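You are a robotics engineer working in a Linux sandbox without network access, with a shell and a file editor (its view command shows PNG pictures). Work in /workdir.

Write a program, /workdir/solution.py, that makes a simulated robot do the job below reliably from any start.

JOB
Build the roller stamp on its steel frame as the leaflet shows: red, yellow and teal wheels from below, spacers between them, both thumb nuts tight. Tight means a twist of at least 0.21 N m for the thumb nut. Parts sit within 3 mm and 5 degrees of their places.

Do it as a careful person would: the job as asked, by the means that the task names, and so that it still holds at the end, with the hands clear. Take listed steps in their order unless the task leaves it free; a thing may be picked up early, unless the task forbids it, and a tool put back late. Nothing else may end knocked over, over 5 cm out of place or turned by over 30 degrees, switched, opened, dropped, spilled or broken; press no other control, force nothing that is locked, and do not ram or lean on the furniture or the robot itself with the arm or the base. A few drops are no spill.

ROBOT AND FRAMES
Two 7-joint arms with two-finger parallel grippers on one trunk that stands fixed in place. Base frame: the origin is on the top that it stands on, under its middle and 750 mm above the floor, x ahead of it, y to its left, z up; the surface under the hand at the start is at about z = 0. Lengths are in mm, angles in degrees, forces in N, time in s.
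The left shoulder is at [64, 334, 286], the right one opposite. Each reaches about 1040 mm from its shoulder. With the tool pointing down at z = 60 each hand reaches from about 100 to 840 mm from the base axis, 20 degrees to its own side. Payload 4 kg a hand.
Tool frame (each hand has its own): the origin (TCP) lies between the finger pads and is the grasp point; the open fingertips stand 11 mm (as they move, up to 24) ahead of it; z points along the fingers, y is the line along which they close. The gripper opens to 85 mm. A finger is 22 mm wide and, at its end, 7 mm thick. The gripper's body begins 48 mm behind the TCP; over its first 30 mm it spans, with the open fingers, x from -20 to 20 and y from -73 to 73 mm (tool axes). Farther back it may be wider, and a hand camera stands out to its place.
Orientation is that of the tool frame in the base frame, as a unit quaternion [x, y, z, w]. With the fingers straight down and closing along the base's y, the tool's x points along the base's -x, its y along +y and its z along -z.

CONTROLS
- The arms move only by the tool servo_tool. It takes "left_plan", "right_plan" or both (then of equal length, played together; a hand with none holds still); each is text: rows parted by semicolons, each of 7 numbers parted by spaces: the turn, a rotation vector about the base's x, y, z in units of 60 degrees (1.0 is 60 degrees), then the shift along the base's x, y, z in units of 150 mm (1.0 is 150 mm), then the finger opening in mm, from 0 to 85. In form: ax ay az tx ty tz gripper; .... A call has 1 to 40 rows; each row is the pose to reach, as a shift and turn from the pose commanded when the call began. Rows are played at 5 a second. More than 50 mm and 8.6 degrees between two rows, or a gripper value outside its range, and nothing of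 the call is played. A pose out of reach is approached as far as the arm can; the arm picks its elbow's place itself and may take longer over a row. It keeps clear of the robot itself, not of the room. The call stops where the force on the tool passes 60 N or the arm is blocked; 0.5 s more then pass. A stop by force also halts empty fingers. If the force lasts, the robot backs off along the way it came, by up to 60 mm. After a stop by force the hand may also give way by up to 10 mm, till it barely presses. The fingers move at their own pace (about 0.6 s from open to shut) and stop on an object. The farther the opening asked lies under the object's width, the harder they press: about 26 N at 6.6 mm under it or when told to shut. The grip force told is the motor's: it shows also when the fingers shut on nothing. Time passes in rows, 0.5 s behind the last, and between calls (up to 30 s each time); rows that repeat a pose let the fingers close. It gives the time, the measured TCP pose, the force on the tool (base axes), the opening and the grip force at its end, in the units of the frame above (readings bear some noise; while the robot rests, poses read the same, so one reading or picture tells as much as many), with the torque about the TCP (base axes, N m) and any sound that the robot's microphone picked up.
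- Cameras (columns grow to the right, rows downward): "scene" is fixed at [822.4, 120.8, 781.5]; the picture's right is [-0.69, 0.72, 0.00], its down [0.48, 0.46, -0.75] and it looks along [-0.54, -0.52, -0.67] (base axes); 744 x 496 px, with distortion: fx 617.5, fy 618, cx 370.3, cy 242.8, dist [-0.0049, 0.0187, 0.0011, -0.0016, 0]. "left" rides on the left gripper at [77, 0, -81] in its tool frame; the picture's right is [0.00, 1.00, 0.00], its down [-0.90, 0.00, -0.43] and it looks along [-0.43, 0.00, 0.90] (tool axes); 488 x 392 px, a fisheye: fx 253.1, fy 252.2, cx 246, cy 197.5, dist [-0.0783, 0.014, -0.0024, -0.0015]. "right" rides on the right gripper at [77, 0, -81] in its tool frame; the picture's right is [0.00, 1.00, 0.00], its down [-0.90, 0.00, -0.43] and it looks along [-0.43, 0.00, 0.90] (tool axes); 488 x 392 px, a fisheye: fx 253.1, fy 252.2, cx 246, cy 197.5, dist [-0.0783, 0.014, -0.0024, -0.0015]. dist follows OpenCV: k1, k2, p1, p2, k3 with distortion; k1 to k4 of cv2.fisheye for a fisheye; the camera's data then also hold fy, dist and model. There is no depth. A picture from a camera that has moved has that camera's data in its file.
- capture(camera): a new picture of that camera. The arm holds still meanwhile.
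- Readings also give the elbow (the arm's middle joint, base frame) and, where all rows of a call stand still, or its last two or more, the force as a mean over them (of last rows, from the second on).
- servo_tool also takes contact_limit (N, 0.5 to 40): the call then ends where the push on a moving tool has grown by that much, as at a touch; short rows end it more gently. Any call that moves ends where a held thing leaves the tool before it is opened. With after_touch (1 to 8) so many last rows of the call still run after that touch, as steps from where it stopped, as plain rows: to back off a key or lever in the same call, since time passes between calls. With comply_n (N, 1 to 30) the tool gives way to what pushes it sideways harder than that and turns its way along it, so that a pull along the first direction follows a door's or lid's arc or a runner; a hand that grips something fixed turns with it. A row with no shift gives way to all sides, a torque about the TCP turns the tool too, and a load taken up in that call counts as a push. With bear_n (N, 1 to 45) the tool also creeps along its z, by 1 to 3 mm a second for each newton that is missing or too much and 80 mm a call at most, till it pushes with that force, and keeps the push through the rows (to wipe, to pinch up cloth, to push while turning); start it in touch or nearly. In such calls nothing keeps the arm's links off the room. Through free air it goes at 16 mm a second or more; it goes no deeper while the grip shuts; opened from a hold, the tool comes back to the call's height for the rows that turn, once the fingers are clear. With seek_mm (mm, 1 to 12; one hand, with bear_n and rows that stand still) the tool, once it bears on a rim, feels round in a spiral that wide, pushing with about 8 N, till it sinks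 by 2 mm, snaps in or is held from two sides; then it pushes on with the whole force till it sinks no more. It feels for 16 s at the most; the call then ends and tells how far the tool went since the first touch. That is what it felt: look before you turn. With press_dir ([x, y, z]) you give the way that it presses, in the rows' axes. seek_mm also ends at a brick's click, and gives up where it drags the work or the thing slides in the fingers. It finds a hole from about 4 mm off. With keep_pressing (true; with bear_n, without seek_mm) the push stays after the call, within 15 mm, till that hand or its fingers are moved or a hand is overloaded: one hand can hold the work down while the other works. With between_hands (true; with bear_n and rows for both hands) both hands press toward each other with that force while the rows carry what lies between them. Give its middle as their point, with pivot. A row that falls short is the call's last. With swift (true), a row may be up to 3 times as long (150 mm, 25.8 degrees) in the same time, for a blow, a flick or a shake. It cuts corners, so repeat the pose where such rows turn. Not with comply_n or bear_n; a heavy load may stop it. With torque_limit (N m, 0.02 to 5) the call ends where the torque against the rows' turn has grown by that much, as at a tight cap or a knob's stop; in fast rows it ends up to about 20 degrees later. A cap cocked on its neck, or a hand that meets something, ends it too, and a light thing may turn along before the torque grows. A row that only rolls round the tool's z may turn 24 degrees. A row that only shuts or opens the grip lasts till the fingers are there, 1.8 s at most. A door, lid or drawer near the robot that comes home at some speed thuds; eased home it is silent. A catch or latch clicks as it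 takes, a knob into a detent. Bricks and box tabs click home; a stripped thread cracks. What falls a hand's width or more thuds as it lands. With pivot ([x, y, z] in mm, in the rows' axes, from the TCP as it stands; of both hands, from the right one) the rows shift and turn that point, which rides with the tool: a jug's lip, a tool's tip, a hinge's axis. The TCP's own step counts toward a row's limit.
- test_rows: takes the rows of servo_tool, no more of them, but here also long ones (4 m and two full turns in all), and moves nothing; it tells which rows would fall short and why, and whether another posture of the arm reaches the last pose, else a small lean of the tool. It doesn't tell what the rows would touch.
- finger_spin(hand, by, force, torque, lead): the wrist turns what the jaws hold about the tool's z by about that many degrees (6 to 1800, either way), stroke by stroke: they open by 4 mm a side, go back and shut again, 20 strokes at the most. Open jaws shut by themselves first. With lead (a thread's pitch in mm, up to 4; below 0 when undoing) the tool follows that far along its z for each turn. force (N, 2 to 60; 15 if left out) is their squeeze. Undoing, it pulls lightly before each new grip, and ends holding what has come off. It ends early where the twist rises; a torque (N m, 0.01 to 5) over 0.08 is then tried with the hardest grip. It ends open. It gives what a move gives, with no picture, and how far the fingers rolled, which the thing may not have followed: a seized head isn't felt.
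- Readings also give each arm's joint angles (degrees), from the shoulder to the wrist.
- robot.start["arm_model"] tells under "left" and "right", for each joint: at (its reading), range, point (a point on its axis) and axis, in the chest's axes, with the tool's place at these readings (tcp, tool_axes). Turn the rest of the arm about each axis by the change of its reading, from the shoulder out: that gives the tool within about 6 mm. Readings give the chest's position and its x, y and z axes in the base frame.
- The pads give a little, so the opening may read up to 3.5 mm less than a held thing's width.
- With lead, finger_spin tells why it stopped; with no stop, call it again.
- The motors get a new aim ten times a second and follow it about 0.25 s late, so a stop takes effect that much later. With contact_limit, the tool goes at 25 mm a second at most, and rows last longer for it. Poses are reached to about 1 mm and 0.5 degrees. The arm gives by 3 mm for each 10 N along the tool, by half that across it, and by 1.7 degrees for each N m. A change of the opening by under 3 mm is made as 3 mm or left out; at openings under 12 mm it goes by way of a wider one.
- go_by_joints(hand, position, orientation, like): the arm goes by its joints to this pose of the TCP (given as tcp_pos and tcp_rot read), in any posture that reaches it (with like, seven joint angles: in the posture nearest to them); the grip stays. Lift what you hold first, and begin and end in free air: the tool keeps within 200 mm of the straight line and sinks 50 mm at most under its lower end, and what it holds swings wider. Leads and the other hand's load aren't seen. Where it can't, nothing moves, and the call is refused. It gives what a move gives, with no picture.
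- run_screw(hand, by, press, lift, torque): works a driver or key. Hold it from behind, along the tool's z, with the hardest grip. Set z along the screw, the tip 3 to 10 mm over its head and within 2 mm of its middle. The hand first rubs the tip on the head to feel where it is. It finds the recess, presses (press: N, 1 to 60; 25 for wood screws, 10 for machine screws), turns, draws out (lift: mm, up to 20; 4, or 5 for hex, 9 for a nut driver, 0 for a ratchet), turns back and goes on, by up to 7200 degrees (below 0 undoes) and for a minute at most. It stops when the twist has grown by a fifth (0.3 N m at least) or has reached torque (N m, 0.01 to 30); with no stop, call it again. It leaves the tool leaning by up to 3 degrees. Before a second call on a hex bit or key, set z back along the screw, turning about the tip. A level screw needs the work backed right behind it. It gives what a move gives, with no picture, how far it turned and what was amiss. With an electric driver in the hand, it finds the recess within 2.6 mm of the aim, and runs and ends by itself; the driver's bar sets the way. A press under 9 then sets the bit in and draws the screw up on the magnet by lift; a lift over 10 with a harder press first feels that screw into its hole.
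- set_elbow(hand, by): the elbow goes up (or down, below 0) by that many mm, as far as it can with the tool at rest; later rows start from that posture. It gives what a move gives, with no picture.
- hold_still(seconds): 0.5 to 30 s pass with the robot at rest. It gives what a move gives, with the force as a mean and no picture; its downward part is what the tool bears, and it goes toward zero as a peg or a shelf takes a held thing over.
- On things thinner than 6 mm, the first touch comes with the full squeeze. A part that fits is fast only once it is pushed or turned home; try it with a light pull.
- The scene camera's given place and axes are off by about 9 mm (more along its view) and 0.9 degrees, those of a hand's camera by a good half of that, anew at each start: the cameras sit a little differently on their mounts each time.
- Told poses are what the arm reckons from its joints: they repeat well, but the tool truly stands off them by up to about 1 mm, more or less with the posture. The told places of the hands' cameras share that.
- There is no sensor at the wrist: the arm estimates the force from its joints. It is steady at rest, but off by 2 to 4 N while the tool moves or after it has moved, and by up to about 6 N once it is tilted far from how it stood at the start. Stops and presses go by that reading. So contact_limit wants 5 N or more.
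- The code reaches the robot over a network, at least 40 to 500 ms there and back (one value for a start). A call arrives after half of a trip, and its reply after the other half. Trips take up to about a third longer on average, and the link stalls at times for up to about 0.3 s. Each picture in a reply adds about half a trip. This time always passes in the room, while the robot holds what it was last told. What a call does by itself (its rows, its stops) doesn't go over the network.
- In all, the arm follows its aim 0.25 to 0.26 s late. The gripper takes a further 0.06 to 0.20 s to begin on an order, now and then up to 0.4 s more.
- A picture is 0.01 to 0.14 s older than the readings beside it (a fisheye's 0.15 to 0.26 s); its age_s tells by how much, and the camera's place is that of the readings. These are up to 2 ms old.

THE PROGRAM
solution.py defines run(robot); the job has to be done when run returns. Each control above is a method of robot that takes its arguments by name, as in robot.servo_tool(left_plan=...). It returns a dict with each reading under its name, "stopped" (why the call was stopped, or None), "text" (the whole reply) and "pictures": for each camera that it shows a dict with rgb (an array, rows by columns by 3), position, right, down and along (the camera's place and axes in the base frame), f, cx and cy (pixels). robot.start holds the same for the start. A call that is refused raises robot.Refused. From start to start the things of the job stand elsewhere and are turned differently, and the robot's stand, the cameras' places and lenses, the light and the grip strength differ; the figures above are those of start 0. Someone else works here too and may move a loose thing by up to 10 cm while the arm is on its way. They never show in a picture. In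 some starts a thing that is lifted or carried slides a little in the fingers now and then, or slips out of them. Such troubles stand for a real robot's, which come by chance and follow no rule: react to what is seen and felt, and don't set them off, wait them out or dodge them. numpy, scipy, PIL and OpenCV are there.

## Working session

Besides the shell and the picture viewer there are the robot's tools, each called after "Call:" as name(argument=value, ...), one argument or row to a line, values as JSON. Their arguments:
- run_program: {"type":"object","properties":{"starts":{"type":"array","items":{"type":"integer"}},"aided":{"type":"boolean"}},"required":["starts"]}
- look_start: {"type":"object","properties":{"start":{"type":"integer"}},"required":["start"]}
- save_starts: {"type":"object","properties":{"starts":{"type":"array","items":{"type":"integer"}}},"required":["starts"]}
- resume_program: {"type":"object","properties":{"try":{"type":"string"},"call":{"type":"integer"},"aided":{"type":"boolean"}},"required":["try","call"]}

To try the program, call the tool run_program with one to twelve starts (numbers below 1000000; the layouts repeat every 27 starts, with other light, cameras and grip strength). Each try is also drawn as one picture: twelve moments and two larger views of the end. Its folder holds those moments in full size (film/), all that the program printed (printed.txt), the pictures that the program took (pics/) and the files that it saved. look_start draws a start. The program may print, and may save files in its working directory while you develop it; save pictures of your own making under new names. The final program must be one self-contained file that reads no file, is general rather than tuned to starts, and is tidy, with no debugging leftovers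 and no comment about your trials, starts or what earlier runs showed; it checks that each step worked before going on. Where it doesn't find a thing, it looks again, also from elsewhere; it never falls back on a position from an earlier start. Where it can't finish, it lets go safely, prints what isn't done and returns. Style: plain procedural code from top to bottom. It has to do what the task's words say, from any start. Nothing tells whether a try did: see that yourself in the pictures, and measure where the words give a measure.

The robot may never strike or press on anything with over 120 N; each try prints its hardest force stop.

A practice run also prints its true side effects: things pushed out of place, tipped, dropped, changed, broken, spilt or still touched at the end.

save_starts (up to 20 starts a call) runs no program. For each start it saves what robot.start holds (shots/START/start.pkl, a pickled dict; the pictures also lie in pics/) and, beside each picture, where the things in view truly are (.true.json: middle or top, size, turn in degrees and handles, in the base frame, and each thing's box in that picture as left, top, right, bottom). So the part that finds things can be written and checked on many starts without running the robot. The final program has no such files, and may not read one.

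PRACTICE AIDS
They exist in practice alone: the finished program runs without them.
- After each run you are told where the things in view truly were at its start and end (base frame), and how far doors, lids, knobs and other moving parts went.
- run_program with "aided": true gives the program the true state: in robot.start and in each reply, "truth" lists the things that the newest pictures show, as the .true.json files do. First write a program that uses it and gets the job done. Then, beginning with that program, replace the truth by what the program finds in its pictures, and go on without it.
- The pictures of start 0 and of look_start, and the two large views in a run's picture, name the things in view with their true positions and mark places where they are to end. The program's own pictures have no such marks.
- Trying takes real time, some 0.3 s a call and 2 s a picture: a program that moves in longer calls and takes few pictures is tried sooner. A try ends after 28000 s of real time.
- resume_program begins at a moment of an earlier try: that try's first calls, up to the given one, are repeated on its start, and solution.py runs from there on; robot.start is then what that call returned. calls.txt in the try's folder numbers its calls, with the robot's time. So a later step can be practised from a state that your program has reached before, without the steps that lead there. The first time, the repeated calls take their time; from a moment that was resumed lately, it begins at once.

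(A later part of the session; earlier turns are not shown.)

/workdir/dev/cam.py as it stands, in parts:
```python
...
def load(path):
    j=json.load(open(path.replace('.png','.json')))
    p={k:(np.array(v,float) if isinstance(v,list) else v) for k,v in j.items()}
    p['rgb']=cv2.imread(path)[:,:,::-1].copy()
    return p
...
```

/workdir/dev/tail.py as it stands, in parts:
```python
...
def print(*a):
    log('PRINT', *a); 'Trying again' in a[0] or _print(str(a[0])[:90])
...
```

Call:
run_program(
  starts=[89,93,94,95,96,97,98,99,100,101,102,103],
  aided=true,
)

```text
start 89: the program ran to its end; ended at 1083 s after 613 calls; force stops 0; side effects: none; picture: runs/032_start89/film.png
truly, at the start (base frame, mm): roller frame middle [195.0, -349.0, 39.0], turned 87.0 degrees; red pattern wheel middle [238.0, -550.0, 14.0], turned -6.0 degrees; yellow pattern wheel middle [166.0, -663.0, 14.0], turned 69.0 degrees; teal pattern wheel middle [253.0, -649.0, 14.0], turned 19.0 degrees; spacer middle [343.0, -653.0, 13.0], turned -81.0 degrees; spacer middle [333.0, -592.0, 13.0], turned -81.0 degrees; ink roller middle [316.0, -539.0, 35.0], turned 130.0 degrees; roller handle middle [81.0, -186.0, 14.0], turned -98.0 degrees; cheek plate middle [181.0, -81.0, 20.0], turned 84.0 degrees; thumb nut middle [335.0, -129.0, 15.0], turned -117.0 degrees; thumb nut middle [352.0, -59.0, 15.0], turned -96.0 degrees; blue pattern wheel middle [151.0, -564.0, 14.0], turned 19.0 degrees; wheel board middle [246.0, -600.0, 4.0], turned 99.0 degrees; handle board middle [260.0, -89.0, 9.0], turned 84.0 degrees; leaflet middle [-136.0, -622.0, 133.0], turned 80.0 degrees
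truly, at the end (base frame, mm): roller frame middle [325.0, -340.0, 39.0], turned 90.0 degrees; red pattern wheel middle [325.0, -395.0, 11.0], turned 85.0 degrees; yellow pattern wheel middle [325.0, -394.0, 32.0], turned 158.0 degrees; teal pattern wheel middle [324.0, -395.0, 53.0], turned -131.0 degrees; ink roller middle [324.0, -354.0, 32.0], turned 11.0 degrees; roller handle middle [326.0, -260.0, 32.0], turned 89.0 degrees; cheek plate middle [325.0, -341.0, 62.0], turned 90.0 degrees; thumb nut middle [325.0, -282.0, 80.0], turned 98.0 degrees; thumb nut middle [325.0, -394.0, 80.0], turned 6.0 degrees; wheel board middle [246.0, -600.0, 4.0], turned 99.0 degrees; blue pattern wheel middle [151.0, -564.0, 14.0], turned 19.0 degrees; napkin middle [159.0, 188.0, 20.0], its own corners [[187.0, 268.0, 0.0], [286.0, 162.0, 0.0], [122.0, 57.0, 0.0], [19.0, 144.0, 0.0]], 36% lying open; leaflet middle [-136.0, -622.0, 133.0], turned 80.0 degrees
The roller stamp is built and both thumb nuts are tight.

start 93: the program ran to its end; ended at 1351 s after 678 calls; force stops 0; side effects: none; picture: runs/032_start93/film.png
truly, at the start (base frame, mm): roller frame middle [183.0, -345.0, 39.0], turned 81.0 degrees; red pattern wheel middle [265.0, -587.0, 14.0], turned -9.0 degrees; yellow pattern wheel middle [187.0, -695.0, 14.0], turned 66.0 degrees; teal pattern wheel middle [284.0, -698.0, 14.0], turned -166.0 degrees; spacer middle [359.0, -703.0, 13.0], turned -145.0 degrees; spacer middle [355.0, -652.0, 13.0], turned -140.0 degrees; ink roller middle [351.0, -567.0, 35.0], turned -84.0 degrees; roller handle middle [141.0, -232.0, 14.0], turned -175.0 degrees; cheek plate middle [160.0, -84.0, 20.0], turned 87.0 degrees; thumb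 nut middle [325.0, -132.0, 15.0], turned -93.0 degrees; thumb nut middle [324.0, -37.0, 15.0], turned 67.0 degrees; wheel board middle [270.0, -637.0, 4.0], turned 96.0 degrees; blue pattern wheel middle [177.0, -596.0, 14.0], turned 16.0 degrees; leaflet middle [-103.0, -670.0, 133.0], turned 89.0 degrees; handle board middle [239.0, -88.0, 9.0], turned 87.0 degrees
truly, at the end (base frame, mm): roller frame middle [325.0, -345.0, 39.0], turned 91.0 degrees; red pattern wheel middle [326.0, -399.0, 11.0], turned 83.0 degrees; yellow pattern wheel middle [327.0, -399.0, 32.0], turned 21.0 degrees; teal pattern wheel middle [326.0, -399.0, 53.0], turned 42.0 degrees; ink roller middle [325.0, -359.0, 32.0], turned 64.0 degrees; roller handle middle [324.0, -265.0, 32.0], turned 91.0 degrees; cheek plate middle [325.0, -345.0, 62.0], turned 91.0 degrees; thumb nut middle [325.0, -287.0, 80.0], turned -163.0 degrees; thumb nut middle [357.0, -324.0, 10.0], turned 85.0 degrees; wheel board middle [270.0, -637.0, 4.0], turned 96.0 degrees; blue pattern wheel middle [177.0, -596.0, 14.0], turned 16.0 degrees; green fabric ink bottle middle [92.0, 425.0, 31.0], turned 80.0 degrees; leaflet middle [-103.0, -670.0, 133.0], turned 89.0 degrees; napkin middle [159.0, 188.0, 20.0], its own corners [[187.0, 268.0, 0.0], [286.0, 162.0, 0.0], [122.0, 57.0, 0.0], [19.0, 144.0, 0.0]], 36% lying open
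Giving up, as it keeps going wrong. Not done:

start 94: the program ran to its end; ended at 1012 s after 596 calls; force stops 0; side effects: none; picture: runs/032_start94/film.png
truly, at the start (base frame, mm): roller frame middle [197.0, -385.0, 39.0], turned 112.0 degrees; red pattern wheel middle [186.0, -549.0, 14.0], turned -12.0 degrees; yellow pattern wheel middle [105.0, -654.0, 14.0], turned 63.0 degrees; teal pattern wheel middle [193.0, -649.0, 14.0], turned 13.0 degrees; spacer middle [281.0, -661.0, 13.0], turned -87.0 degrees; spacer middle [288.0, -616.0, 13.0], turned -76.0 degrees; ink roller middle [274.0, -532.0, 35.0], turned -87.0 degrees; roller handle middle [94.0, -40.0, 27.0], turned 89.0 degrees; cheek plate middle [182.0, -138.0, 20.0], turned 99.0 degrees; thumb nut middle [354.0, -152.0, 15.0], turned -81.0 degrees; thumb nut middle [342.0, -73.0, 15.0], turned -81.0 degrees; blue pattern wheel middle [99.0, -554.0, 14.0], turned 13.0 degrees; leaflet middle [-179.0, -592.0, 133.0], turned 89.0 degrees; wheel board middle [190.0, -599.0, 4.0], turned 93.0 degrees; handle board middle [261.0, -126.0, 9.0], turned 99.0 degrees
truly, at the end (base frame, mm): roller frame middle [326.0, -342.0, 39.0], turned 89.0 degrees; red pattern wheel middle [325.0, -397.0, 11.0], turned -172.0 degrees; yellow pattern wheel middle [324.0, -397.0, 32.0], turned 18.0 degrees; teal pattern wheel middle [324.0, -396.0, 53.0], turned -49.0 degrees; ink roller middle [326.0, -356.0, 32.0], turned 93.0 degrees; roller handle middle [326.0, -261.0, 32.0], turned 90.0 degrees; cheek plate middle [325.0, -342.0, 62.0], turned 89.0 degrees; thumb nut middle [324.0, -396.0, 80.0], turned 158.0 degrees; thumb nut middle [327.0, -284.0, 80.0], turned -52.0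 degrees; square printing block middle [300.0, 425.0, 23.0], turned -86.0 degrees; violet fabric ink bottle middle [230.0, 428.0, 31.0], turned 80.0 degrees; wheel board middle [190.0, -599.0, 4.0], turned 93.0 degrees; round printing block middle [160.0, 430.0, 23.0], turned -90.0 degrees; blue pattern wheel middle [99.0, -554.0, 14.0], turned 13.0 degrees; green fabric ink bottle middle [92.0, 425.0, 31.0], turned 80.0 degrees; napkin middle [159.0, 188.0, 20.0], its own corners [[187.0, 268.0, 0.0], [286.0, 162.0, 0.0], [122.0, 57.0, 0.0], [19.0, 144.0, 0.0]], 36% lying open
The roller stamp is built and both thumb nuts are tight.

start 95: the program ran to its end; ended at 1452 s after 560 calls; force stops 0; side effects: none; picture: runs/032_start95/film.png
truly, at the start (base frame, mm): roller frame middle [229.0, -320.0, 39.0], turned -33.0 degrees; red pattern wheel middle [229.0, -539.0, 14.0], turned -24.0 degrees; yellow pattern wheel middle [126.0, -623.0, 14.0], turned 51.0 degrees; teal pattern wheel middle [213.0, -637.0, 14.0], turned 1.0 degrees; spacer middle [297.0, -669.0, 13.0], turned -99.0 degrees; spacer middle [307.0, -608.0, 13.0], turned -99.0 degrees; ink roller middle [318.0, -541.0, 35.0], turned -99.0 degrees; roller handle middle [210.0, -159.0, 35.0], turned 57.0 degrees; cheek plate middle [119.0, -78.0, 20.0], turned 91.0 degrees; thumb nut middle [288.0, -115.0, 15.0], turned -89.0 degrees; thumb nut middle [287.0, -35.0, 15.0], turned -89.0 degrees; wheel board middle [221.0, -588.0, 4.0], turned 81.0 degrees; blue pattern wheel middle [142.0, -524.0, 14.0], turned 1.0 degrees; leaflet middle [-122.0, -673.0, 133.0], turned 80.0 degrees; handle board middle [199.0, -77.0, 9.0], turned 91.0 degrees
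truly, at the end (base frame, mm): roller frame middle [328.0, -343.0, 39.0], turned 89.0 degrees; red pattern wheel middle [326.0, -397.0, 11.0], turned 5.0 degrees; yellow pattern wheel middle [327.0, -397.0, 32.0], turned -11.0 degrees; teal pattern wheel middle [328.0, -397.0, 53.0], turned 125.0 degrees; ink roller middle [328.0, -356.0, 32.0], turned 140.0 degrees; roller handle middle [331.0, -263.0, 32.0], turned 88.0 degrees; cheek plate middle [328.0, -342.0, 62.0], turned 88.0 degrees; thumb nut middle [295.0, -351.0, 7.0], turned 86.0 degrees; thumb nut middle [287.0, -35.0, 15.0], turned -89.0 degrees; wheel board middle [221.0, -588.0, 4.0], turned 81.0 degrees; blue pattern wheel middle [142.0, -524.0, 14.0], turned 1.0 degrees; napkin middle [159.0, 188.0, 20.0], its own corners [[187.0, 268.0, 0.0], [286.0, 162.0, 0.0], [122.0, 57.0, 0.0], [19.0, 144.0, 0.0]], 36% lying open; leaflet middle [-122.0, -673.0, 133.0], turned 80.0 degrees
Giving up, as it keeps going wrong. Not done:

start 96: the program ran to its end; ended at 1139 s after 556 calls; force stops 0; side effects: none; picture: runs/032_start96/film.png
truly, at the start (base frame, mm): roller frame middle [173.0, -344.0, 39.0], turned 71.0 degrees; red pattern wheel middle [203.0, -609.0, 14.0], turned -8.0 degrees; yellow pattern wheel middle [127.0, -718.0, 14.0], turned 67.0 degrees; teal pattern wheel middle [214.0, -708.0, 14.0], turned 17.0 degrees; spacer middle [311.0, -694.0, 13.0], turned 179.0 degrees; spacer middle [296.0, -655.0, 13.0], turned -83.0 degrees; ink roller middle [302.0, -594.0, 35.0], turned -173.0 degrees; roller handle middle [311.0, -245.0, 14.0], turned -15.0 degrees; cheek plate middle [177.0, -95.0, 20.0], turned 92.0 degrees; thumb nut middle [347.0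, -129.0, 15.0], turned -88.0 degrees; thumb nut middle [344.0, -49.0, 15.0], turned -88.0 degrees; wheel board middle [208.0, -659.0, 4.0], turned 97.0 degrees; blue pattern wheel middle [115.0, -619.0, 14.0], turned 17.0 degrees; leaflet middle [-102.0, -607.0, 133.0], turned 91.0 degrees; handle board middle [257.0, -92.0, 9.0], turned 92.0 degrees
truly, at the end (base frame, mm): roller frame middle [329.0, -343.0, 39.0], turned 89.0 degrees; red pattern wheel middle [328.0, -398.0, 11.0], turned 121.0 degrees; yellow pattern wheel middle [328.0, -397.0, 32.0], turned -9.0 degrees; teal pattern wheel middle [328.0, -397.0, 53.0], turned -74.0 degrees; ink roller middle [329.0, -357.0, 32.0], turned 171.0 degrees; roller handle middle [329.0, -263.0, 32.0], turned 89.0 degrees; cheek plate middle [339.0, -345.0, 72.0], turned 79.0 degrees; thumb nut middle [271.0, -87.0, 15.0], turned -23.0 degrees; thumb nut middle [344.0, -49.0, 15.0], turned -88.0 degrees; ink dauber middle [367.0, 430.0, 26.0], turned -90.0 degrees; square printing block middle [300.0, 425.0, 23.0], turned -86.0 degrees; wheel board middle [208.0, -659.0, 4.0], turned 97.0 degrees; violet fabric ink bottle middle [230.0, 428.0, 31.0], turned 80.0 degrees; blue pattern wheel middle [115.0, -619.0, 14.0], turned 17.0 degrees; round printing block middle [160.0, 430.0, 23.0], turned -90.0 degrees; green fabric ink bottle middle [92.0, 425.0, 31.0], turned 80.0 degrees
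Giving up, as there is no frame to be seen. Not done:

start 97: the program ran to its end; ended at 1166 s after 580 calls; force stops 0; side effects: roller nut2 on the floor; picture: runs/032_start97/film.png
truly, at the start (base frame, mm): roller frame middle [243.0, -330.0, 39.0], turned 135.0 degrees; red pattern wheel middle [219.0, -511.0, 14.0], turned -20.0 degrees; yellow pattern wheel middle [123.0, -603.0, 14.0], turned 55.0 degrees; teal pattern wheel middle [211.0, -610.0, 14.0], turned 5.0 degrees; spacer middle [297.0, -636.0, 13.0], turned -95.0 degrees; spacer middle [302.0, -574.0, 13.0], turned -95.0 degrees; ink roller middle [308.0, -506.0, 35.0], turned -95.0 degrees; roller handle middle [318.0, -223.0, 14.0], turned 2.0 degrees; cheek plate middle [186.0, -87.0, 20.0], turned 95.0 degrees; thumb nut middle [357.0, -113.0, 15.0], turned -85.0 degrees; thumb nut middle [349.0, -44.0, 15.0], turned -111.0 degrees; handle board middle [266.0, -81.0, 9.0], turned 95.0 degrees; wheel board middle [215.0, -561.0, 4.0], turned 85.0 degrees; blue pattern wheel middle [132.0, -503.0, 14.0], turned 5.0 degrees; leaflet middle [-135.0, -580.0, 133.0], turned 93.0 degrees
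truly, at the end (base frame, mm): roller frame middle [326.0, -344.0, 39.0], turned 91.0 degrees; red pattern wheel middle [327.0, -398.0, 11.0], turned 43.0 degrees; yellow pattern wheel middle [326.0, -397.0, 32.0], turned -48.0 degrees; teal pattern wheel middle [326.0, -397.0, 53.0], turned 81.0 degrees; ink roller middle [326.0, -358.0, 32.0], turned 147.0 degrees; roller handle middle [324.0, -263.0, 32.0], turned 92.0 degrees; cheek plate middle [326.0, -344.0, 62.0], turned 92.0 degrees; thumb nut middle [325.0, -286.0, 80.0], turned -80.0 degrees; ink dauber middle [367.0, 430.0, 26.0], turned -90.0 degrees; square printing block middle [300.0, 425.0, 23.0], turned -86.0 degrees; violet fabric ink bottle middle [230.0, 428.0, 31.0], turned 80.0 degrees; wheel board middle [215.0, -561.0, 4.0], turned 85.0 degrees; round printing block middle [160.0, 430.0, 23.0], turned -90.0 degrees; blue pattern wheel middle [132.0, -503.0, 14.0], turned 5.0 degrees; green fabric ink bottle middle [92.0, 425.0, 31.0], turned 80.0 degrees; napkin middle [159.0, 188.0, 20.0], its own corners [[187.0, 268.0, 0.0], [286.0, 162.0, 0.0], [122.0, 57.0, 0.0], [19.0, 144.0, 0.0]], 36% lying open
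Giving up, as there is no thumb nut to be seen. Not done:

start 98: the program ran to its end; ended at 835 s after 493 calls; force stops 0; side effects: none; picture: runs/032_start98/film.png
truly, at the start (base frame, mm): roller frame middle [156.0, -363.0, 39.0], turned 88.0 degrees; red pattern wheel middle [252.0, -519.0, 14.0], turned -14.0 degrees; yellow pattern wheel middle [147.0, -628.0, 14.0], turned -54.0 degrees; teal pattern wheel middle [255.0, -619.0, 14.0], turned 11.0 degrees; spacer middle [343.0, -635.0, 13.0], turned -89.0 degrees; spacer middle [342.0, -573.0, 13.0], turned -89.0 degrees; ink roller middle [358.0, -494.0, 35.0], turned 19.0 degrees; roller handle middle [165.0, -162.0, 35.0], turned -90.0 degrees; cheek plate middle [107.0, -132.0, 20.0], turned 90.0 degrees; thumb nut middle [275.0, -172.0, 15.0], turned -90.0 degrees; thumb nut middle [287.0, -85.0, 15.0], turned 167.0 degrees; wheel board middle [254.0, -569.0, 4.0], turned 91.0 degrees; blue pattern wheel middle [164.0, -521.0, 14.0], turned 11.0 degrees; leaflet middle [-110.0, -687.0, 133.0], turned 100.0 degrees
truly, at the end (base frame, mm): roller frame middle [325.0, -363.0, 39.0], turned 89.0 degrees; red pattern wheel middle [324.0, -417.0, 11.0], turned 142.0 degrees; yellow pattern wheel middle [324.0, -417.0, 32.0], turned -100.0 degrees; teal pattern wheel middle [324.0, -417.0, 53.0], turned 131.0 degrees; ink roller middle [324.0, -376.0, 32.0], turned -176.0 degrees; roller handle middle [326.0, -282.0, 32.0], turned 89.0 degrees; cheek plate middle [325.0, -363.0, 62.0], turned 89.0 degrees; thumb nut middle [326.0, -305.0, 80.0], turned -98.0 degrees; thumb nut middle [324.0, -417.0, 80.0], turned 155.0 degrees; ink dauber middle [367.0, 430.0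, 26.0], turned -90.0 degrees; square printing block middle [300.0, 425.0, 23.0], turned -86.0 degrees; violet fabric ink bottle middle [230.0, 428.0, 31.0], turned 80.0 degrees; wheel board middle [254.0, -569.0, 4.0], turned 91.0 degrees; blue pattern wheel middle [164.0, -521.0, 14.0], turned 11.0 degrees; round printing block middle [160.0, 430.0, 23.0], turned -90.0 degrees; napkin middle [159.0, 188.0, 20.0], its own corners [[187.0, 268.0, 0.0], [286.0, 162.0, 0.0], [122.0, 57.0, 0.0], [19.0, 144.0, 0.0]], 36% lying open
The roller stamp is built and both thumb nuts are tight.

start 99: the program ran to its end; ended at 1038 s after 507 calls; force stops 0; side effects: none; picture: runs/032_start99/film.png
truly, at the start (base frame, mm): roller frame middle [212.0, -355.0, 39.0], turned 79.0 degrees; red pattern wheel middle [250.0, -606.0, 14.0], turned -4.0 degrees; yellow pattern wheel middle [184.0, -722.0, 14.0], turned 71.0 degrees; teal pattern wheel middle [270.0, -718.0, 14.0], turned -95.0 degrees; spacer middle [360.0, -705.0, 13.0], turned -79.0 degrees; spacer middle [348.0, -644.0, 13.0], turned -79.0 degrees; ink roller middle [316.0, -568.0, 35.0], turned -24.0 degrees; roller handle middle [332.0, -202.0, 35.0], turned 23.0 degrees; cheek plate middle [162.0, -139.0, 20.0], turned 103.0 degrees; thumb nut middle [335.0, -139.0, 15.0], turned -77.0 degrees; thumb nut middle [316.0, -61.0, 15.0], turned -77.0 degrees; wheel board middle [260.0, -655.0, 4.0], turned 101.0 degrees; blue pattern wheel middle [164.0, -624.0, 14.0], turned 21.0 degrees; handle board middle [240.0, -120.0, 9.0], turned 103.0 degrees
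truly, at the end (base frame, mm): roller frame middle [325.0, -345.0, 39.0], turned 90.0 degrees; red pattern wheel middle [325.0, -400.0, 11.0], turned 89.0 degrees; yellow pattern wheel middle [325.0, -399.0, 32.0], turned 161.0 degrees; teal pattern wheel middle [325.0, -399.0, 53.0], turned -30.0 degrees; ink roller middle [325.0, -359.0, 32.0], turned 111.0 degrees; roller handle middle [325.0, -265.0, 32.0], turned 91.0 degrees; cheek plate middle [326.0, -346.0, 62.0], turned 90.0 degrees; thumb nut middle [326.0, -287.0, 80.0], turned 152.0 degrees; thumb nut middle [325.0, -399.0, 80.0], turned -68.0 degrees; wheel board middle [260.0, -655.0, 4.0], turned 101.0 degrees; blue pattern wheel middle [164.0, -624.0, 14.0], turned 21.0 degrees; napkin middle [159.0, 188.0, 20.0], its own corners [[187.0, 268.0, 0.0], [286.0, 162.0, 0.0], [122.0, 57.0, 0.0], [19.0, 144.0, 0.0]], 36% lying open; leaflet middle [-127.0, -677.0, 133.0], turned 92.0 degrees
The roller stamp is built and both thumb nuts are tight.

start 100: the program ran to its end; ended at 1187 s after 620 calls; force stops 0; side effects: none; picture: runs/032_start100/film.png
truly, at the start (base frame, mm): roller frame middle [220.0, -349.0, 39.0], turned 96.0 degrees; red pattern wheel middle [242.0, -577.0, 14.0], turned -9.0 degrees; yellow pattern wheel middle [112.0, -654.0, 14.0], turned 45.0 degrees; teal pattern wheel middle [197.0, -677.0, 14.0], turned -5.0 degrees; spacer middle [263.0, -719.0, 13.0], turned 25.0 degrees; spacer middle [294.0, -656.0, 13.0], turned -105.0 degrees; ink roller middle [311.0, -590.0, 35.0], turned -105.0 degrees; roller handle middle [218.0, -66.0, 35.0], turned 80.0 degrees; cheek plate middle [145.0, -89.0, 20.0], turned 80.0 degrees; thumb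 nut middle [303.0, -158.0, 15.0], turned -100.0 degrees; thumb nut middle [317.0, -80.0, 15.0], turned -100.0 degrees; leaflet middle [-106.0, -665.0, 133.0], turned 94.0 degrees; wheel board middle [210.0, -628.0, 4.0], turned 75.0 degrees; blue pattern wheel middle [137.0, -558.0, 14.0], turned -5.0 degrees; handle board middle [223.0, -104.0, 9.0], turned 80.0 degrees
truly, at the end (base frame, mm): roller frame middle [326.0, -350.0, 39.0], turned 92.0 degrees; red pattern wheel middle [328.0, -404.0, 11.0], turned 38.0 degrees; yellow pattern wheel middle [328.0, -405.0, 32.0], turned 166.0 degrees; teal pattern wheel middle [328.0, -404.0, 53.0], turned 74.0 degrees; ink roller middle [327.0, -363.0, 32.0], turned 63.0 degrees; roller handle middle [325.0, -269.0, 32.0], turned 92.0 degrees; cheek plate middle [326.0, -350.0, 62.0], turned 92.0 degrees; thumb nut middle [325.0, -292.0, 80.0], turned 20.0 degrees; thumb nut middle [328.0, -404.0, 80.0], turned 54.0 degrees; square printing block middle [300.0, 425.0, 23.0], turned -86.0 degrees; wheel board middle [210.0, -628.0, 4.0], turned 75.0 degrees; violet fabric ink bottle middle [230.0, 428.0, 31.0], turned 80.0 degrees; blue pattern wheel middle [137.0, -558.0, 14.0], turned -5.0 degrees; round printing block middle [160.0, 430.0, 23.0], turned -90.0 degrees; green fabric ink bottle middle [92.0, 425.0, 31.0], turned 80.0 degrees; napkin middle [159.0, 188.0, 20.0], its own corners [[187.0, 268.0, 0.0], [286.0, 162.0, 0.0], [122.0, 57.0, 0.0], [19.0, 144.0, 0.0]], 36% lying open
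The roller stamp is built and both thumb nuts are tight.

start 101: the program ran to its end; ended at 697 s after 431 calls; force stops 0; side effects: none; picture: runs/032_start101/film.png
truly, at the start (base frame, mm): roller frame middle [204.0, -368.0, 39.0], turned 96.0 degrees; red pattern wheel middle [197.0, -578.0, 14.0], turned -8.0 degrees; yellow pattern wheel middle [138.0, -701.0, 14.0], turned 10.0 degrees; teal pattern wheel middle [208.0, -677.0, 14.0], turned 17.0 degrees; spacer middle [298.0, -685.0, 13.0], turned -83.0 degrees; spacer middle [296.0, -641.0, 13.0], turned 58.0 degrees; ink roller middle [283.0, -556.0, 35.0], turned -83.0 degrees; roller handle middle [239.0, -116.0, 35.0], turned 102.0 degrees; cheek plate middle [156.0, -133.0, 20.0], turned 102.0 degrees; thumb nut middle [328.0, -136.0, 15.0], turned -78.0 degrees; thumb nut middle [325.0, -46.0, 15.0], turned 168.0 degrees; wheel board middle [203.0, -627.0, 4.0], turned 97.0 degrees; blue pattern wheel middle [110.0, -588.0, 14.0], turned 17.0 degrees; leaflet middle [-112.0, -695.0, 133.0], turned 75.0 degrees; handle board middle [234.0, -116.0, 9.0], turned 102.0 degrees
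truly, at the end (base frame, mm): roller frame middle [324.0, -354.0, 39.0], turned 91.0 degrees; red pattern wheel middle [324.0, -408.0, 11.0], turned 114.0 degrees; yellow pattern wheel middle [324.0, -408.0, 32.0], turned 116.0 degrees; teal pattern wheel middle [325.0, -407.0, 53.0], turned 123.0 degrees; ink roller middle [323.0, -367.0, 32.0], turned 143.0 degrees; roller handle middle [323.0, -273.0, 32.0], turned 90.0 degrees; cheek plate middle [324.0, -353.0, 62.0], turned 91.0 degrees; thumb nut middle [323.0, -296.0, 80.0], turned -39.0 degrees; thumb nut middle [324.0, -408.0, 80.0], turned 137.0 degrees; wheel board middle [203.0, -627.0, 4.0], turned 97.0 degrees; blue pattern wheel middle [110.0, -588.0, 14.0], turned 17.0 degrees; napkin middle [159.0, 188.0, 20.0], its own corners [[187.0, 268.0, 0.0], [286.0, 162.0, 0.0], [122.0, 57.0, 0.0], [19.0, 144.0, 0.0]], 36% lying open; leaflet middle [-112.0, -695.0, 133.0], turned 75.0 degrees
The roller stamp is built and both thumb nuts are tight.

start 102: the program ran to its end; ended at 1043 s after 627 calls; force stops 0; side effects: none; picture: runs/032_start102/film.png
truly, at the start (base frame, mm): roller frame middle [205.0, -375.0, 39.0], turned 108.0 degrees; red pattern wheel middle [178.0, -613.0, 14.0], turned 3.0 degrees; yellow pattern wheel middle [126.0, -735.0, 14.0], turned 78.0 degrees; teal pattern wheel middle [209.0, -708.0, 14.0], turned 28.0 degrees; spacer middle [298.0, -698.0, 13.0], turned -72.0 degrees; spacer middle [282.0, -651.0, 13.0], turned -135.0 degrees; ink roller middle [258.0, -574.0, 35.0], turned -72.0 degrees; roller handle middle [319.0, -243.0, 14.0], turned -176.0 degrees; cheek plate middle [139.0, -113.0, 20.0], turned 97.0 degrees; thumb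 nut middle [311.0, -132.0, 15.0], turned -83.0 degrees; thumb nut middle [285.0, -55.0, 15.0], turned -25.0 degrees; blue pattern wheel middle [95.0, -640.0, 14.0], turned 28.0 degrees; leaflet middle [-141.0, -609.0, 133.0], turned 86.0 degrees; wheel board middle [194.0, -660.0, 4.0], turned 108.0 degrees; handle board middle [219.0, -103.0, 9.0], turned 97.0 degrees
truly, at the end (base frame, mm): roller frame middle [325.0, -340.0, 39.0], turned 90.0 degrees; yellow pattern wheel middle [326.0, -394.0, 32.0], turned 4.0 degrees; teal pattern wheel middle [325.0, -394.0, 53.0], turned 120.0 degrees; ink roller middle [325.0, -354.0, 32.0], turned 113.0 degrees; roller handle middle [325.0, -260.0, 32.0], turned 90.0 degrees; cheek plate middle [325.0, -340.0, 62.0], turned 90.0 degrees; thumb nut middle [325.0, -394.0, 80.0], turned -7.0 degrees; thumb nut middle [325.0, -282.0, 80.0], turned 95.0 degrees; wheel board middle [194.0, -660.0, 4.0], turned 108.0 degrees; blue pattern wheel middle [95.0, -640.0, 14.0], turned 28.0 degrees; napkin middle [159.0, 188.0, 20.0], its own corners [[187.0, 268.0, 0.0], [286.0, 162.0, 0.0], [122.0, 57.0, 0.0], [19.0, 144.0, 0.0]], 36% lying open; leaflet middle [-141.0, -609.0, 133.0], turned 86.0 degrees
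The roller stamp is built and both thumb nuts are tight.

start 103: the program ran to its end; ended at 836 s after 458 calls; force stops 0; side effects: none; picture: runs/032_start103/film.png
truly, at the start (base frame, mm): roller frame middle [197.0, -348.0, 39.0], turned 83.0 degrees; red pattern wheel middle [185.0, -543.0, 14.0], turned 63.0 degrees; yellow pattern wheel middle [98.0, -629.0, 14.0], turned 58.0 degrees; teal pattern wheel middle [176.0, -646.0, 14.0], turned -95.0 degrees; spacer middle [274.0, -653.0, 13.0], turned -92.0 degrees; spacer middle [276.0, -592.0, 13.0], turned -92.0 degrees; ink roller middle [278.0, -524.0, 35.0], turned -92.0 degrees; roller handle middle [185.0, -185.0, 35.0], turned 94.0 degrees; cheek plate middle [128.0, -142.0, 20.0], turned 88.0 degrees; thumb nut middle [274.0, -194.0, 15.0], turned -73.0 degrees; thumb nut middle [297.0, -108.0, 15.0], turned -92.0 degrees; leaflet middle [-136.0, -670.0, 133.0], turned 82.0 degrees; wheel board middle [188.0, -582.0, 4.0], turned 88.0 degrees; blue pattern wheel middle [102.0, -530.0, 14.0], turned 8.0 degrees; handle board middle [208.0, -145.0, 9.0], turned 88.0 degrees
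truly, at the end (base frame, mm): roller frame middle [325.0, -343.0, 39.0], turned 80.0 degrees; red pattern wheel middle [315.0, -397.0, 11.0], turned 129.0 degrees; yellow pattern wheel middle [315.0, -396.0, 32.0], turned -162.0 degrees; teal pattern wheel middle [315.0, -396.0, 53.0], turned 35.0 degrees; ink roller middle [322.0, -357.0, 32.0], turned 14.0 degrees; roller handle middle [338.0, -263.0, 32.0], turned 80.0 degrees; cheek plate middle [325.0, -343.0, 62.0], turned 80.0 degrees; thumb nut middle [334.0, -286.0, 80.0], turned -166.0 degrees; thumb nut middle [316.0, -396.0, 80.0], turned -17.0 degrees; wheel board middle [188.0, -582.0, 4.0], turned 88.0 degrees; blue pattern wheel middle [102.0, -530.0, 14.0], turned 8.0 degrees; napkin middle [159.0, 188.0, 20.0], its own corners [[187.0, 268.0, 0.0], [286.0, 162.0, 0.0], [122.0, 57.0, 0.0], [19.0, 144.0, 0.0]], 36% lying open; leaflet middle [-136.0, -670.0, 133.0], turned 82.0 degrees
The roller stamp is built and both thumb nuts are tight.
```

```bash
cd /workdir; dev/ev $(ls runs | grep ^032) | cut -c1-900
```

```text
100 | 42:put frameL; 124:replan yellowR; 327:DROP3(nutR); 349:!the thumb nut unseen(nutL); 371:!the thumb nut unseen(nutL); 406:!the thumb nut or the frame is not to be seen(nutL); 406:put nutL; 482:DROP0(nutR); 494:nutL cost11.3; 513:put nutL; 521:nutR cost6.3; 539:put nutR; 570:GRIPERR [-0.1  0.5  3.2]; 588:ERR thumb [0.4 0.4 4.1]; real 1372 cpu 215
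101 | 43:put frameL; ..real 680 cpu 81
102 | 41:put handleR; 69:put frameL; 256:slid rollerR -1.9/-0.0/-0°; 256:GRIPERR [ 0.9 -2.2 -2.4]; 258:GRIPERR [ 0.6 -2.3 -3.6](handleL); 332:put handleL; 335:slid handleL -1.2/0.0/-0°; 423:DROP2(nutR); 434:tumbled tilt 0.8 q 0.83; 451:put nutR; 506:DROP0(nutR); 517:nutR cost16.3; 535:put nutR; 543:nutR cost6.7; 560:put nutR(nutR); 597:tumbled tilt 90.0 q 0.72; real 1248 cpu 195
103 | 41:put frameL; 317:DROP1(nutL); 351:slid nutL -1.1/-0.0/-0°; 378:DROP1(nutR); 389:tumbled tilt 89.0 q 0.65; 389:nutR cost6.9; 406:put nutR; 434:slid nutL -0.6/0.0/-0°; real 964 cpu 152
89 | 41:put frameL; 153:!the spacer unseen(spacerR); 295:put handleL(handleL); 307:tumbled tilt 53.3 q 0.00; 330:SURVEY []; 348:put handleL; 351:slid handleL 1.8/-0.0/0°; 410:GRIPERR [ 1.1 -1.3  4.4]; 412:GRIPERR [ 1.5 -0.8  4.3]; 445:DROP1(nutR); 457:nutL cost11.2; 476:put nutL; 478:slid nutL -1.6/-0.0/0°; 484:nutR cost6.2; 502:put nutR; 531:slid nutL 1.4/-0.0/0°; .real 1357 cpu 243
93 | 41:put frameL; 159:slid spacerR -1.7/-0.0/-0°; 159:GRIPERR [-2.5  1.7 -2.3]; 161:GRIPERR [-2.7  1.1 -2.9]; 269:put handleL; 291:put handleL; .437:DROP1(nutR); 448:PUSH; 471:!the hand met something on its way to the thumb nut(nutR); 488:!the hand met something on its way to the thumb nut(nutR); 676:GAVE UP it keeps going wrong; real 1454 cpu 250
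94 | 42:put frameL; 44:slid frameL 5.1/9.1/8°; 44:GRIPERR [ 0.3  1.2 -5.7]; 63:replan redR; 276:put handleL; 347:!the left arm fell short of its aim(plateL); 348:!the left arm fell short of its aim(plateL); 349:put plateL; 351:GRIPERR [-1.2  0.6 -2.8]; 417:DROP1(nutR); 429:nutR cost14.7; 443:put nutR; 445:slid nutR -1.6/-0.0/-0°; 478:nutL cost7.2; 494:put nutL; 497:DROP3(nutL); 511:nutL cost11.0; 527:put nutL; 535:nutR cost6.3; 554:put nutR; 584:slid nutL -1.6/-0.0/0°; real 1343 cpu 254
95 | 43:put frameL; 314:DROP3(nutR); 325:PUSH; 330:!the hand met something on its way to the thumb nut(nutR); 342:nutL cost6.4; 345:UNREACHABLE; 345:replan nutL; 345:nutL cost8.0; 356:!the hand met something on its way to the thumb nut(nutL); 368:PUSH; 373:!the hand met something on its way to the thumb nut(nutL); 556:GAVE UP it keeps going wrong; real 1520 cpu 286
96 | 41:put handleL; 67:put frameL; 284:put handleL; 380:DROP3(nutR); 408:put nutL; 464:NOTHREAD nutR; 467:slid nutR 1.5/-2.0/-7°; 469:!the thumb nut or the frame is not to be seen(nutR); 469:put nutR; 485:tumbled tilt 84.5 q 0.12; 508:tumbled tilt 70.5 q 0.13; 508:SURVEY ['frame']; 531:SURVEY ['frame']; 555:GAVE UP there is no frame to be seen; real 1341 cpu 227
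97 | 40:put handleR; 45:hardest press of base, trunk or arm so far: 66 N | stops so far: 1; 68:put frameL; 211:!the teal wheel unseen(tealR); 354:DROP0(nutR); 366:tumbled tilt 19.7 q 0.42; 371:ERR thumb [ 0.7 -0.4 -7. ]; 371:replan nutR; 376:!the thumb nut unseen(nutR); 385:tumbled tilt 35.0 q 0.35; 397:!the hand met something on its way to the thumb nut(nutR); 411:!the thumb nut unseen(nutR); 420:nutL cost7.8; 431:ERR thumb [-4.6  1.5 -0.9]; 431:replan nutL; 431:nutL cost10.7; 438:!the thumb nut unseen(nutL); 497:DROP2(nutR); 532:SURVEY ['thumb nut']; 555:SURVEY ['thumb nut']; 578:GAVE UP there is no thumb nut to be seen; real 1509 cpu 330
98 | 23:SURVEY []; 40:put frameR; 42:GRIPERR [-0.1 -0.2  4.7]; 59:replan redR; 264:GRIPERR [ 1.2 -3.4 -0.2](plateL)(nutR); .real 782 cpu 90
99 | 41:put handleL; 44:slid handleL 2.5/8.5/2°; 68:put frameL; .401:DROP1(nutR); 412:nutL cost11.2; 431:put nutL; 439:!the thumb nut did not stay where it was put(nutL); 450:nutR cost6.4; 464:put nutR; 494:slid nutL -2.2/0.0/0°; real 1212 cpu 191
```

```bash
cd /workdir; dev/lg 032_start97 22 70 230 | grep -v firm | head -32; echo; dev/lg 032_start96 440 490 200 | grep -v firm | head -50
```

```text
 22 44 SURVEY missing [] [0.66, 0.63] [[-4.0, -0.4, 6.5, 0.1, 0.1, 0.6], [1.6, 2.3, -7.9, 0.1, -0.1, 0.4]]
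 22 44 slow survey 24
 22 44 slow work_at 24
 22 44 ==== WORK prepare_site ()
 22 44 SITE [325. -343. 0.] 90
 22 44 TAKE handle right cost 4.84 grip 2.20 w 64 pick [56. 378. -7. -27. 48. 168.] place [-90. 563. -51. 47. 78. 33.] at [294. -760. 27.]
 28 79 follow True 1 handle [279.4 -223.9 14. ] yaw 1.9 tilt 90.0 q 0.80 m 0.72 n 196 ERR [0.4 0.4 -0. ] dyaw -0.1 tilt 90/90
 33 87 follow True 1 handle [279.4 -224.4 14. ] yaw 1.5 tilt 90.0 q 0.78 m 0.69 n 193 ERR [0.4 -0.4 0. ] dyaw -0.5 tilt 90/90
 40 97 took True 64.0 [-0.2 1.1 -1. ]
 40 97 PUT right [294. -760. 27.] -60
 43 104 grip True [-0.4 -0.2 0. ] [-0. -0. 0.] ERR [0.7 0. -0.6] dyaw 0.2 tilt 0/180
 45 106 . right {'cl': 14} [279.5, -772.1, 106.0] F [-0.1, 0.7, 3.9] w 64.0 stopped in row 14 (right hand): the arm was blocked (upper arm on something outside); the the right upper arm leant on something, up to 66 N | hardest pre
 46 110 . right {'cl': 14} [279.7, -773.4, 76.0] F [-0.7, 1.1, 2.1] w 64.0 stopped in row 10 (right hand): the arm was blocked (upper arm on something outside); the the right upper arm leant on something, up to 65 N | hardest pres
 47 113 . right {'cl': 14} [283.4, -768.2, 62.5] F [-0.3, -0.3, 2.9] w 64.0 the right upper arm leant on something, up to 36 N | hardest press of base, trunk or arm so far: 66 N | stops so far: 2
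 48 115 . right {'cl': 14} [285.5, -763.6, 55.3] F [0.3, 0.5, 4.3] w 64.0 touch 2
 49 116 . right {'cl': 14} [283.7, -765.5, 55.9] F [0.9, 0.9, 4.5] w 64.0 hardest press of base, trunk or arm so far: 66 N | stops so far: 2
 50 117 . right {} [283.8, -765.5, 56.1] F [0.9, 1.0, 5.3] w 76.0 hardest press of base, trunk or arm so far: 66 N | stops so far: 2
 52 119 . right {} [283.9, -765.1, 114.7] F [-0.6, 0.3, 4.9] w 76.0 hardest press of base, trunk or arm so far: 66 N | stops so far: 2
 53 120 follow True 2 handle [290.8 -761.1 27.2] yaw -60.0 q 0.75 m 0.63 n 283 ERR [-0.8 0.1 0.2] dyaw -0.0 tilt 0/180
 53 120 SITE [325. -343. 0.] 90
 53 120 TAKE frame left cost 0.79 grip 0.60 w 8 pick [-78. 624. 83. 11. 49. 141.] place [-66. 658. 83. -7. 54. 207.] at [325. -343. 0.]
 54 120 . right {} [283.8, -765.2, 204.8] F [-0.7, -0.5, 4.1] w 76.0 hardest press of base, trunk or arm so far: 66 N | stops so far: 2
 55 125 . go_by_joints right {'position': [250.0, -730.0, 260.0], 'orientation': [0.766044443118978, -0.6427876096865394, -4.690669376351366e-17, -3.9359389436709925e-17], 'like': [np.float64(-64.59228189105153), 20, 0, 90, 0, np.
 56 130 . left {} [400.2, 400.2, 249.9] F [-1.0, -0.8, 0.3] w 26.8 hardest press of base, trunk or arm so far: 66 N | stops so far: 2
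 59 132 . left {} [248.6, -336.4, 121.4] F [0.0, -0.2, 0.3] w 26.8 hardest press of base, trunk or arm so far: 66 N | stops so far: 2
 60 138 . left {} [249.4, -336.8, 121.5] F [-0.2, 0.0, 0.0] w 26.8 hardest press of base, trunk or arm so far: 66 N | stops so far: 2
 61 139 follow True 1 frame [242.2 -329.5 0. ] yaw 134.7 q 0.86 m 0.72 n 406 ERR [-0.8 0.5 0. ] dyaw -0.3
 62 139 . left {} [248.6, -336.0, 121.6] F [-0.4, -0.4, -0.2] w 26.8 hardest press of base, trunk or arm so far: 66 N | stops so far: 2
 63 141 . left {'cl': 8} [248.5, -335.8, 111.7] F [0.7, -0.4, -0.5] w 26.8 hardest press of base, trunk or arm so far: 66 N | stops so far: 2
 64 142 follow True 1 frame [242. -329.3 0. ] yaw 134.7 q 0.90 m 0.75 n 371 ERR [-1. 0.7 0. ] dyaw -0.3
 65 142 . left {'cl': 8} [248.5, -335.3, 69.9] F [-1.0, -0.9, -0.2] w 26.8 hardest press of base, trunk or arm so far: 66 N | stops so far: 2
 66 146 . left {} [248.4, -335.5, 70.4] F [-1.0, -1.2, 0.3] w 8.0 hardest press of base, trunk or arm so far: 66 N | stops so far: 2

 440 794 . right {'cl': 5} [336.3, -285.3, 107.8] F [1.8, -0.6, -1.0] w 27.6 touch 3
 444 799 . right {'cl': 5} [338.8, -284.6, 108.0] F [2.2, -0.2, -0.6] w 27.6 touch 3
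 448 804 . right {'cl': 5} [337.7, -283.5, 108.2] F [1.0, -0.3, -0.6] w 27.6 touch 3
 452 809 . right {'cl': 5} [336.0, -283.3, 108.5] F [1.8, -0.6, -0.8] w 27.6 touch 3
 456 814 . right {'cl': 5} [334.1, -284.7, 108.3] F [0.5, -1.7, 0.3] w 27.6 touch 3
 460 819 . right {'cl': 5} [335.1, -286.2, 108.1] F [-0.5, -1.4, 0.9] w 27.6 touch 3
 464 824 . right {'cl': 5} [337.8, -285.5, 107.9] F [-0.1, -0.6, -0.4] w 27.6 touch 2
 464 825 thread False [336.7 -285.2 88.8] seat [335.3 -284.7 80. ]
 467 828 grip True [1.5 0. -2. ] [0. -7.1 0. ] ERR [-0.3 1.1 0.1] tilt 7/7
 469 830 grip True [0.1 0. -0. ] [-0. 0. -0.] ERR [-1. 1.9 0.7] tilt 7/7
 469 830 follow False 2 frame [331.4 -342.5 0. ] yaw 86.2 q 0.44 m 0.36 n 736 ERR [2.4 0.5 0. ] dyaw -2.8
 469 830 PRINT Trying again: the thumb nut or the frame is not to be seen
 469 830 PUT right [271. -87. 15.] -135
 471 845 grip True [0.2 -0.3 0. ] [-0. 0. -0.] ERR [0.1 -0.5 0. ] tilt 0/1
 477 856 follow True 2 thumb nut [270.2 -86.8 15. ] yaw -135.0 q 0.73 m 0.68 n 138 ERR [-0.8 0.2 0. ]
 477 856 AROUND [336. -230. 122.]
 485 873 follow False 3 frame [331.4 -342.5 0. ] yaw 86.2 q 0.44 m 0.36 n 736 ERR [2.4 0.5 0. ] dyaw -2.8
 485 873 tumbled frame [371. -341.7 31.3] yaw 83.8 tilt 84.5 q 0.12 m 0.16 n 1589 ERR [3.8 8.1 -11.4] dyaw -5.2 tilt 85/0
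 485 873 slow search_tumbled 9
 485 873 missing ['frame']
 485 873 slow look_around 16
```

```bash
cd /workdir; awk '$1>=22 && $1<=49' runs/032_start97/log.txt | grep "   \. " | cut -c1-420; python3 - <<'EOF'
import pickle,glob
for n in (28,33,39,43,51,53):
    try:
        r=pickle.load(open('/workdir/runs/032_start97/state_%03d.pkl'%n,'rb'))['reply']; print(n,r['right_tcp_pos'],r['right_joint angles'],r['right_elbow'])
    except Exception as e: print(n,e)
EOF
ls runs/032_start97/film; grep -l "leant\|blocked" runs/0[23]*/log.txt | tr '\n' ' '
```

```text
  45   106    . servo_tool right {'contact_limit': 14} [279.5, -772.1, 106.0] F [-0.1, 0.7, 3.9] w 64.0 Q [-121, 85, -81, 79, 30, 72, 86] stopped in row 14 (right hand): the arm was blocked (upper arm on something outside); the  the right upper arm leant on something, up to 66 N | hardest press of base, trunk or arm so far: 66 N | stops so far: 1
  46   110    . servo_tool right {'contact_limit': 14} [279.7, -773.4, 76.0] F [-0.7, 1.1, 2.1] w 64.0 Q [-120, 85, -76, 79, 28, 69, 90] stopped in row 10 (right hand): the arm was blocked (upper arm on something outside); the  the right upper arm leant on something, up to 65 N | hardest press of base, trunk or arm so far: 66 N | stops so far: 2
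  47   113    . servo_tool right {'contact_limit': 14} [283.4, -768.2, 62.5] F [-0.3, -0.3, 2.9] w 64.0 Q [-120, 87, -75, 78, 28, 68, 92]  the right upper arm leant on something, up to 36 N | hardest press of base, trunk or arm so far: 66 N | stops so far: 2
  48   115    . servo_tool right {'contact_limit': 14} [285.5, -763.6, 55.3] F [0.3, 0.5, 4.3] w 64.0 Q [-120, 89, -75, 78, 27, 68, 92] stopped in row 2 (right hand): touch by as much as was asked; the  the right upper arm leant on something, up to 50 N | hardest press of base, trunk or arm so far: 66 N | stops so far: 2
  49   116    . servo_tool right {'contact_limit': 14} [283.7, -765.5, 55.9] F [0.9, 0.9, 4.5] w 64.0 Q [-120, 88, -75, 78, 27, 69, 92]  hardest press of base, trunk or arm so far: 66 N | stops so far: 2
28 [277.4, -193.8, 114.3] [17.7, 48.9, -59.0, 117.2, 47.1, 83.4, -14.8] [361.0, -243.0, 566.9]
33 [278.1, -193.2, 55.0] [20.8, 56.3, -53.7, 118.4, 53.6, 78.1, -19.9] [387.9, -213.8, 522.8]
39 [278.0, -193.7, 25.0] [21.8, 59.8, -50.7, 118.6, 56.7, 75.0, -21.9] [398.1, -202.9, 502.0]
43 [284.4, -764.4, 153.9] [-120.9, 84.0, -86.4, 78.4, 28.8, 75.6, 81.2] [-163.9, -683.0, 335.9]
51 [283.8, -765.5, 56.1] [-119.9, 88.3, -75.0, 77.8, 27.4, 69.1, 91.6] [-158.1, -690.1, 304.2]
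53 [283.9, -765.1, 114.7] [-120.3, 82.9, -77.5, 78.5, 23.9, 71.4, 88.7] [-159.1, -685.2, 343.9]
00_0s.png
01_44s.png
02_90s.png
03_132s.png
04_188s.png
05_266s.png
06_331s.png
07_461s.png
08_651s.png
09_895s.png
10_1027s.png
11_1166s.png
runs/024_start16/log.txt runs/029_start60/log.txt runs/032_start97/log.txt 
```

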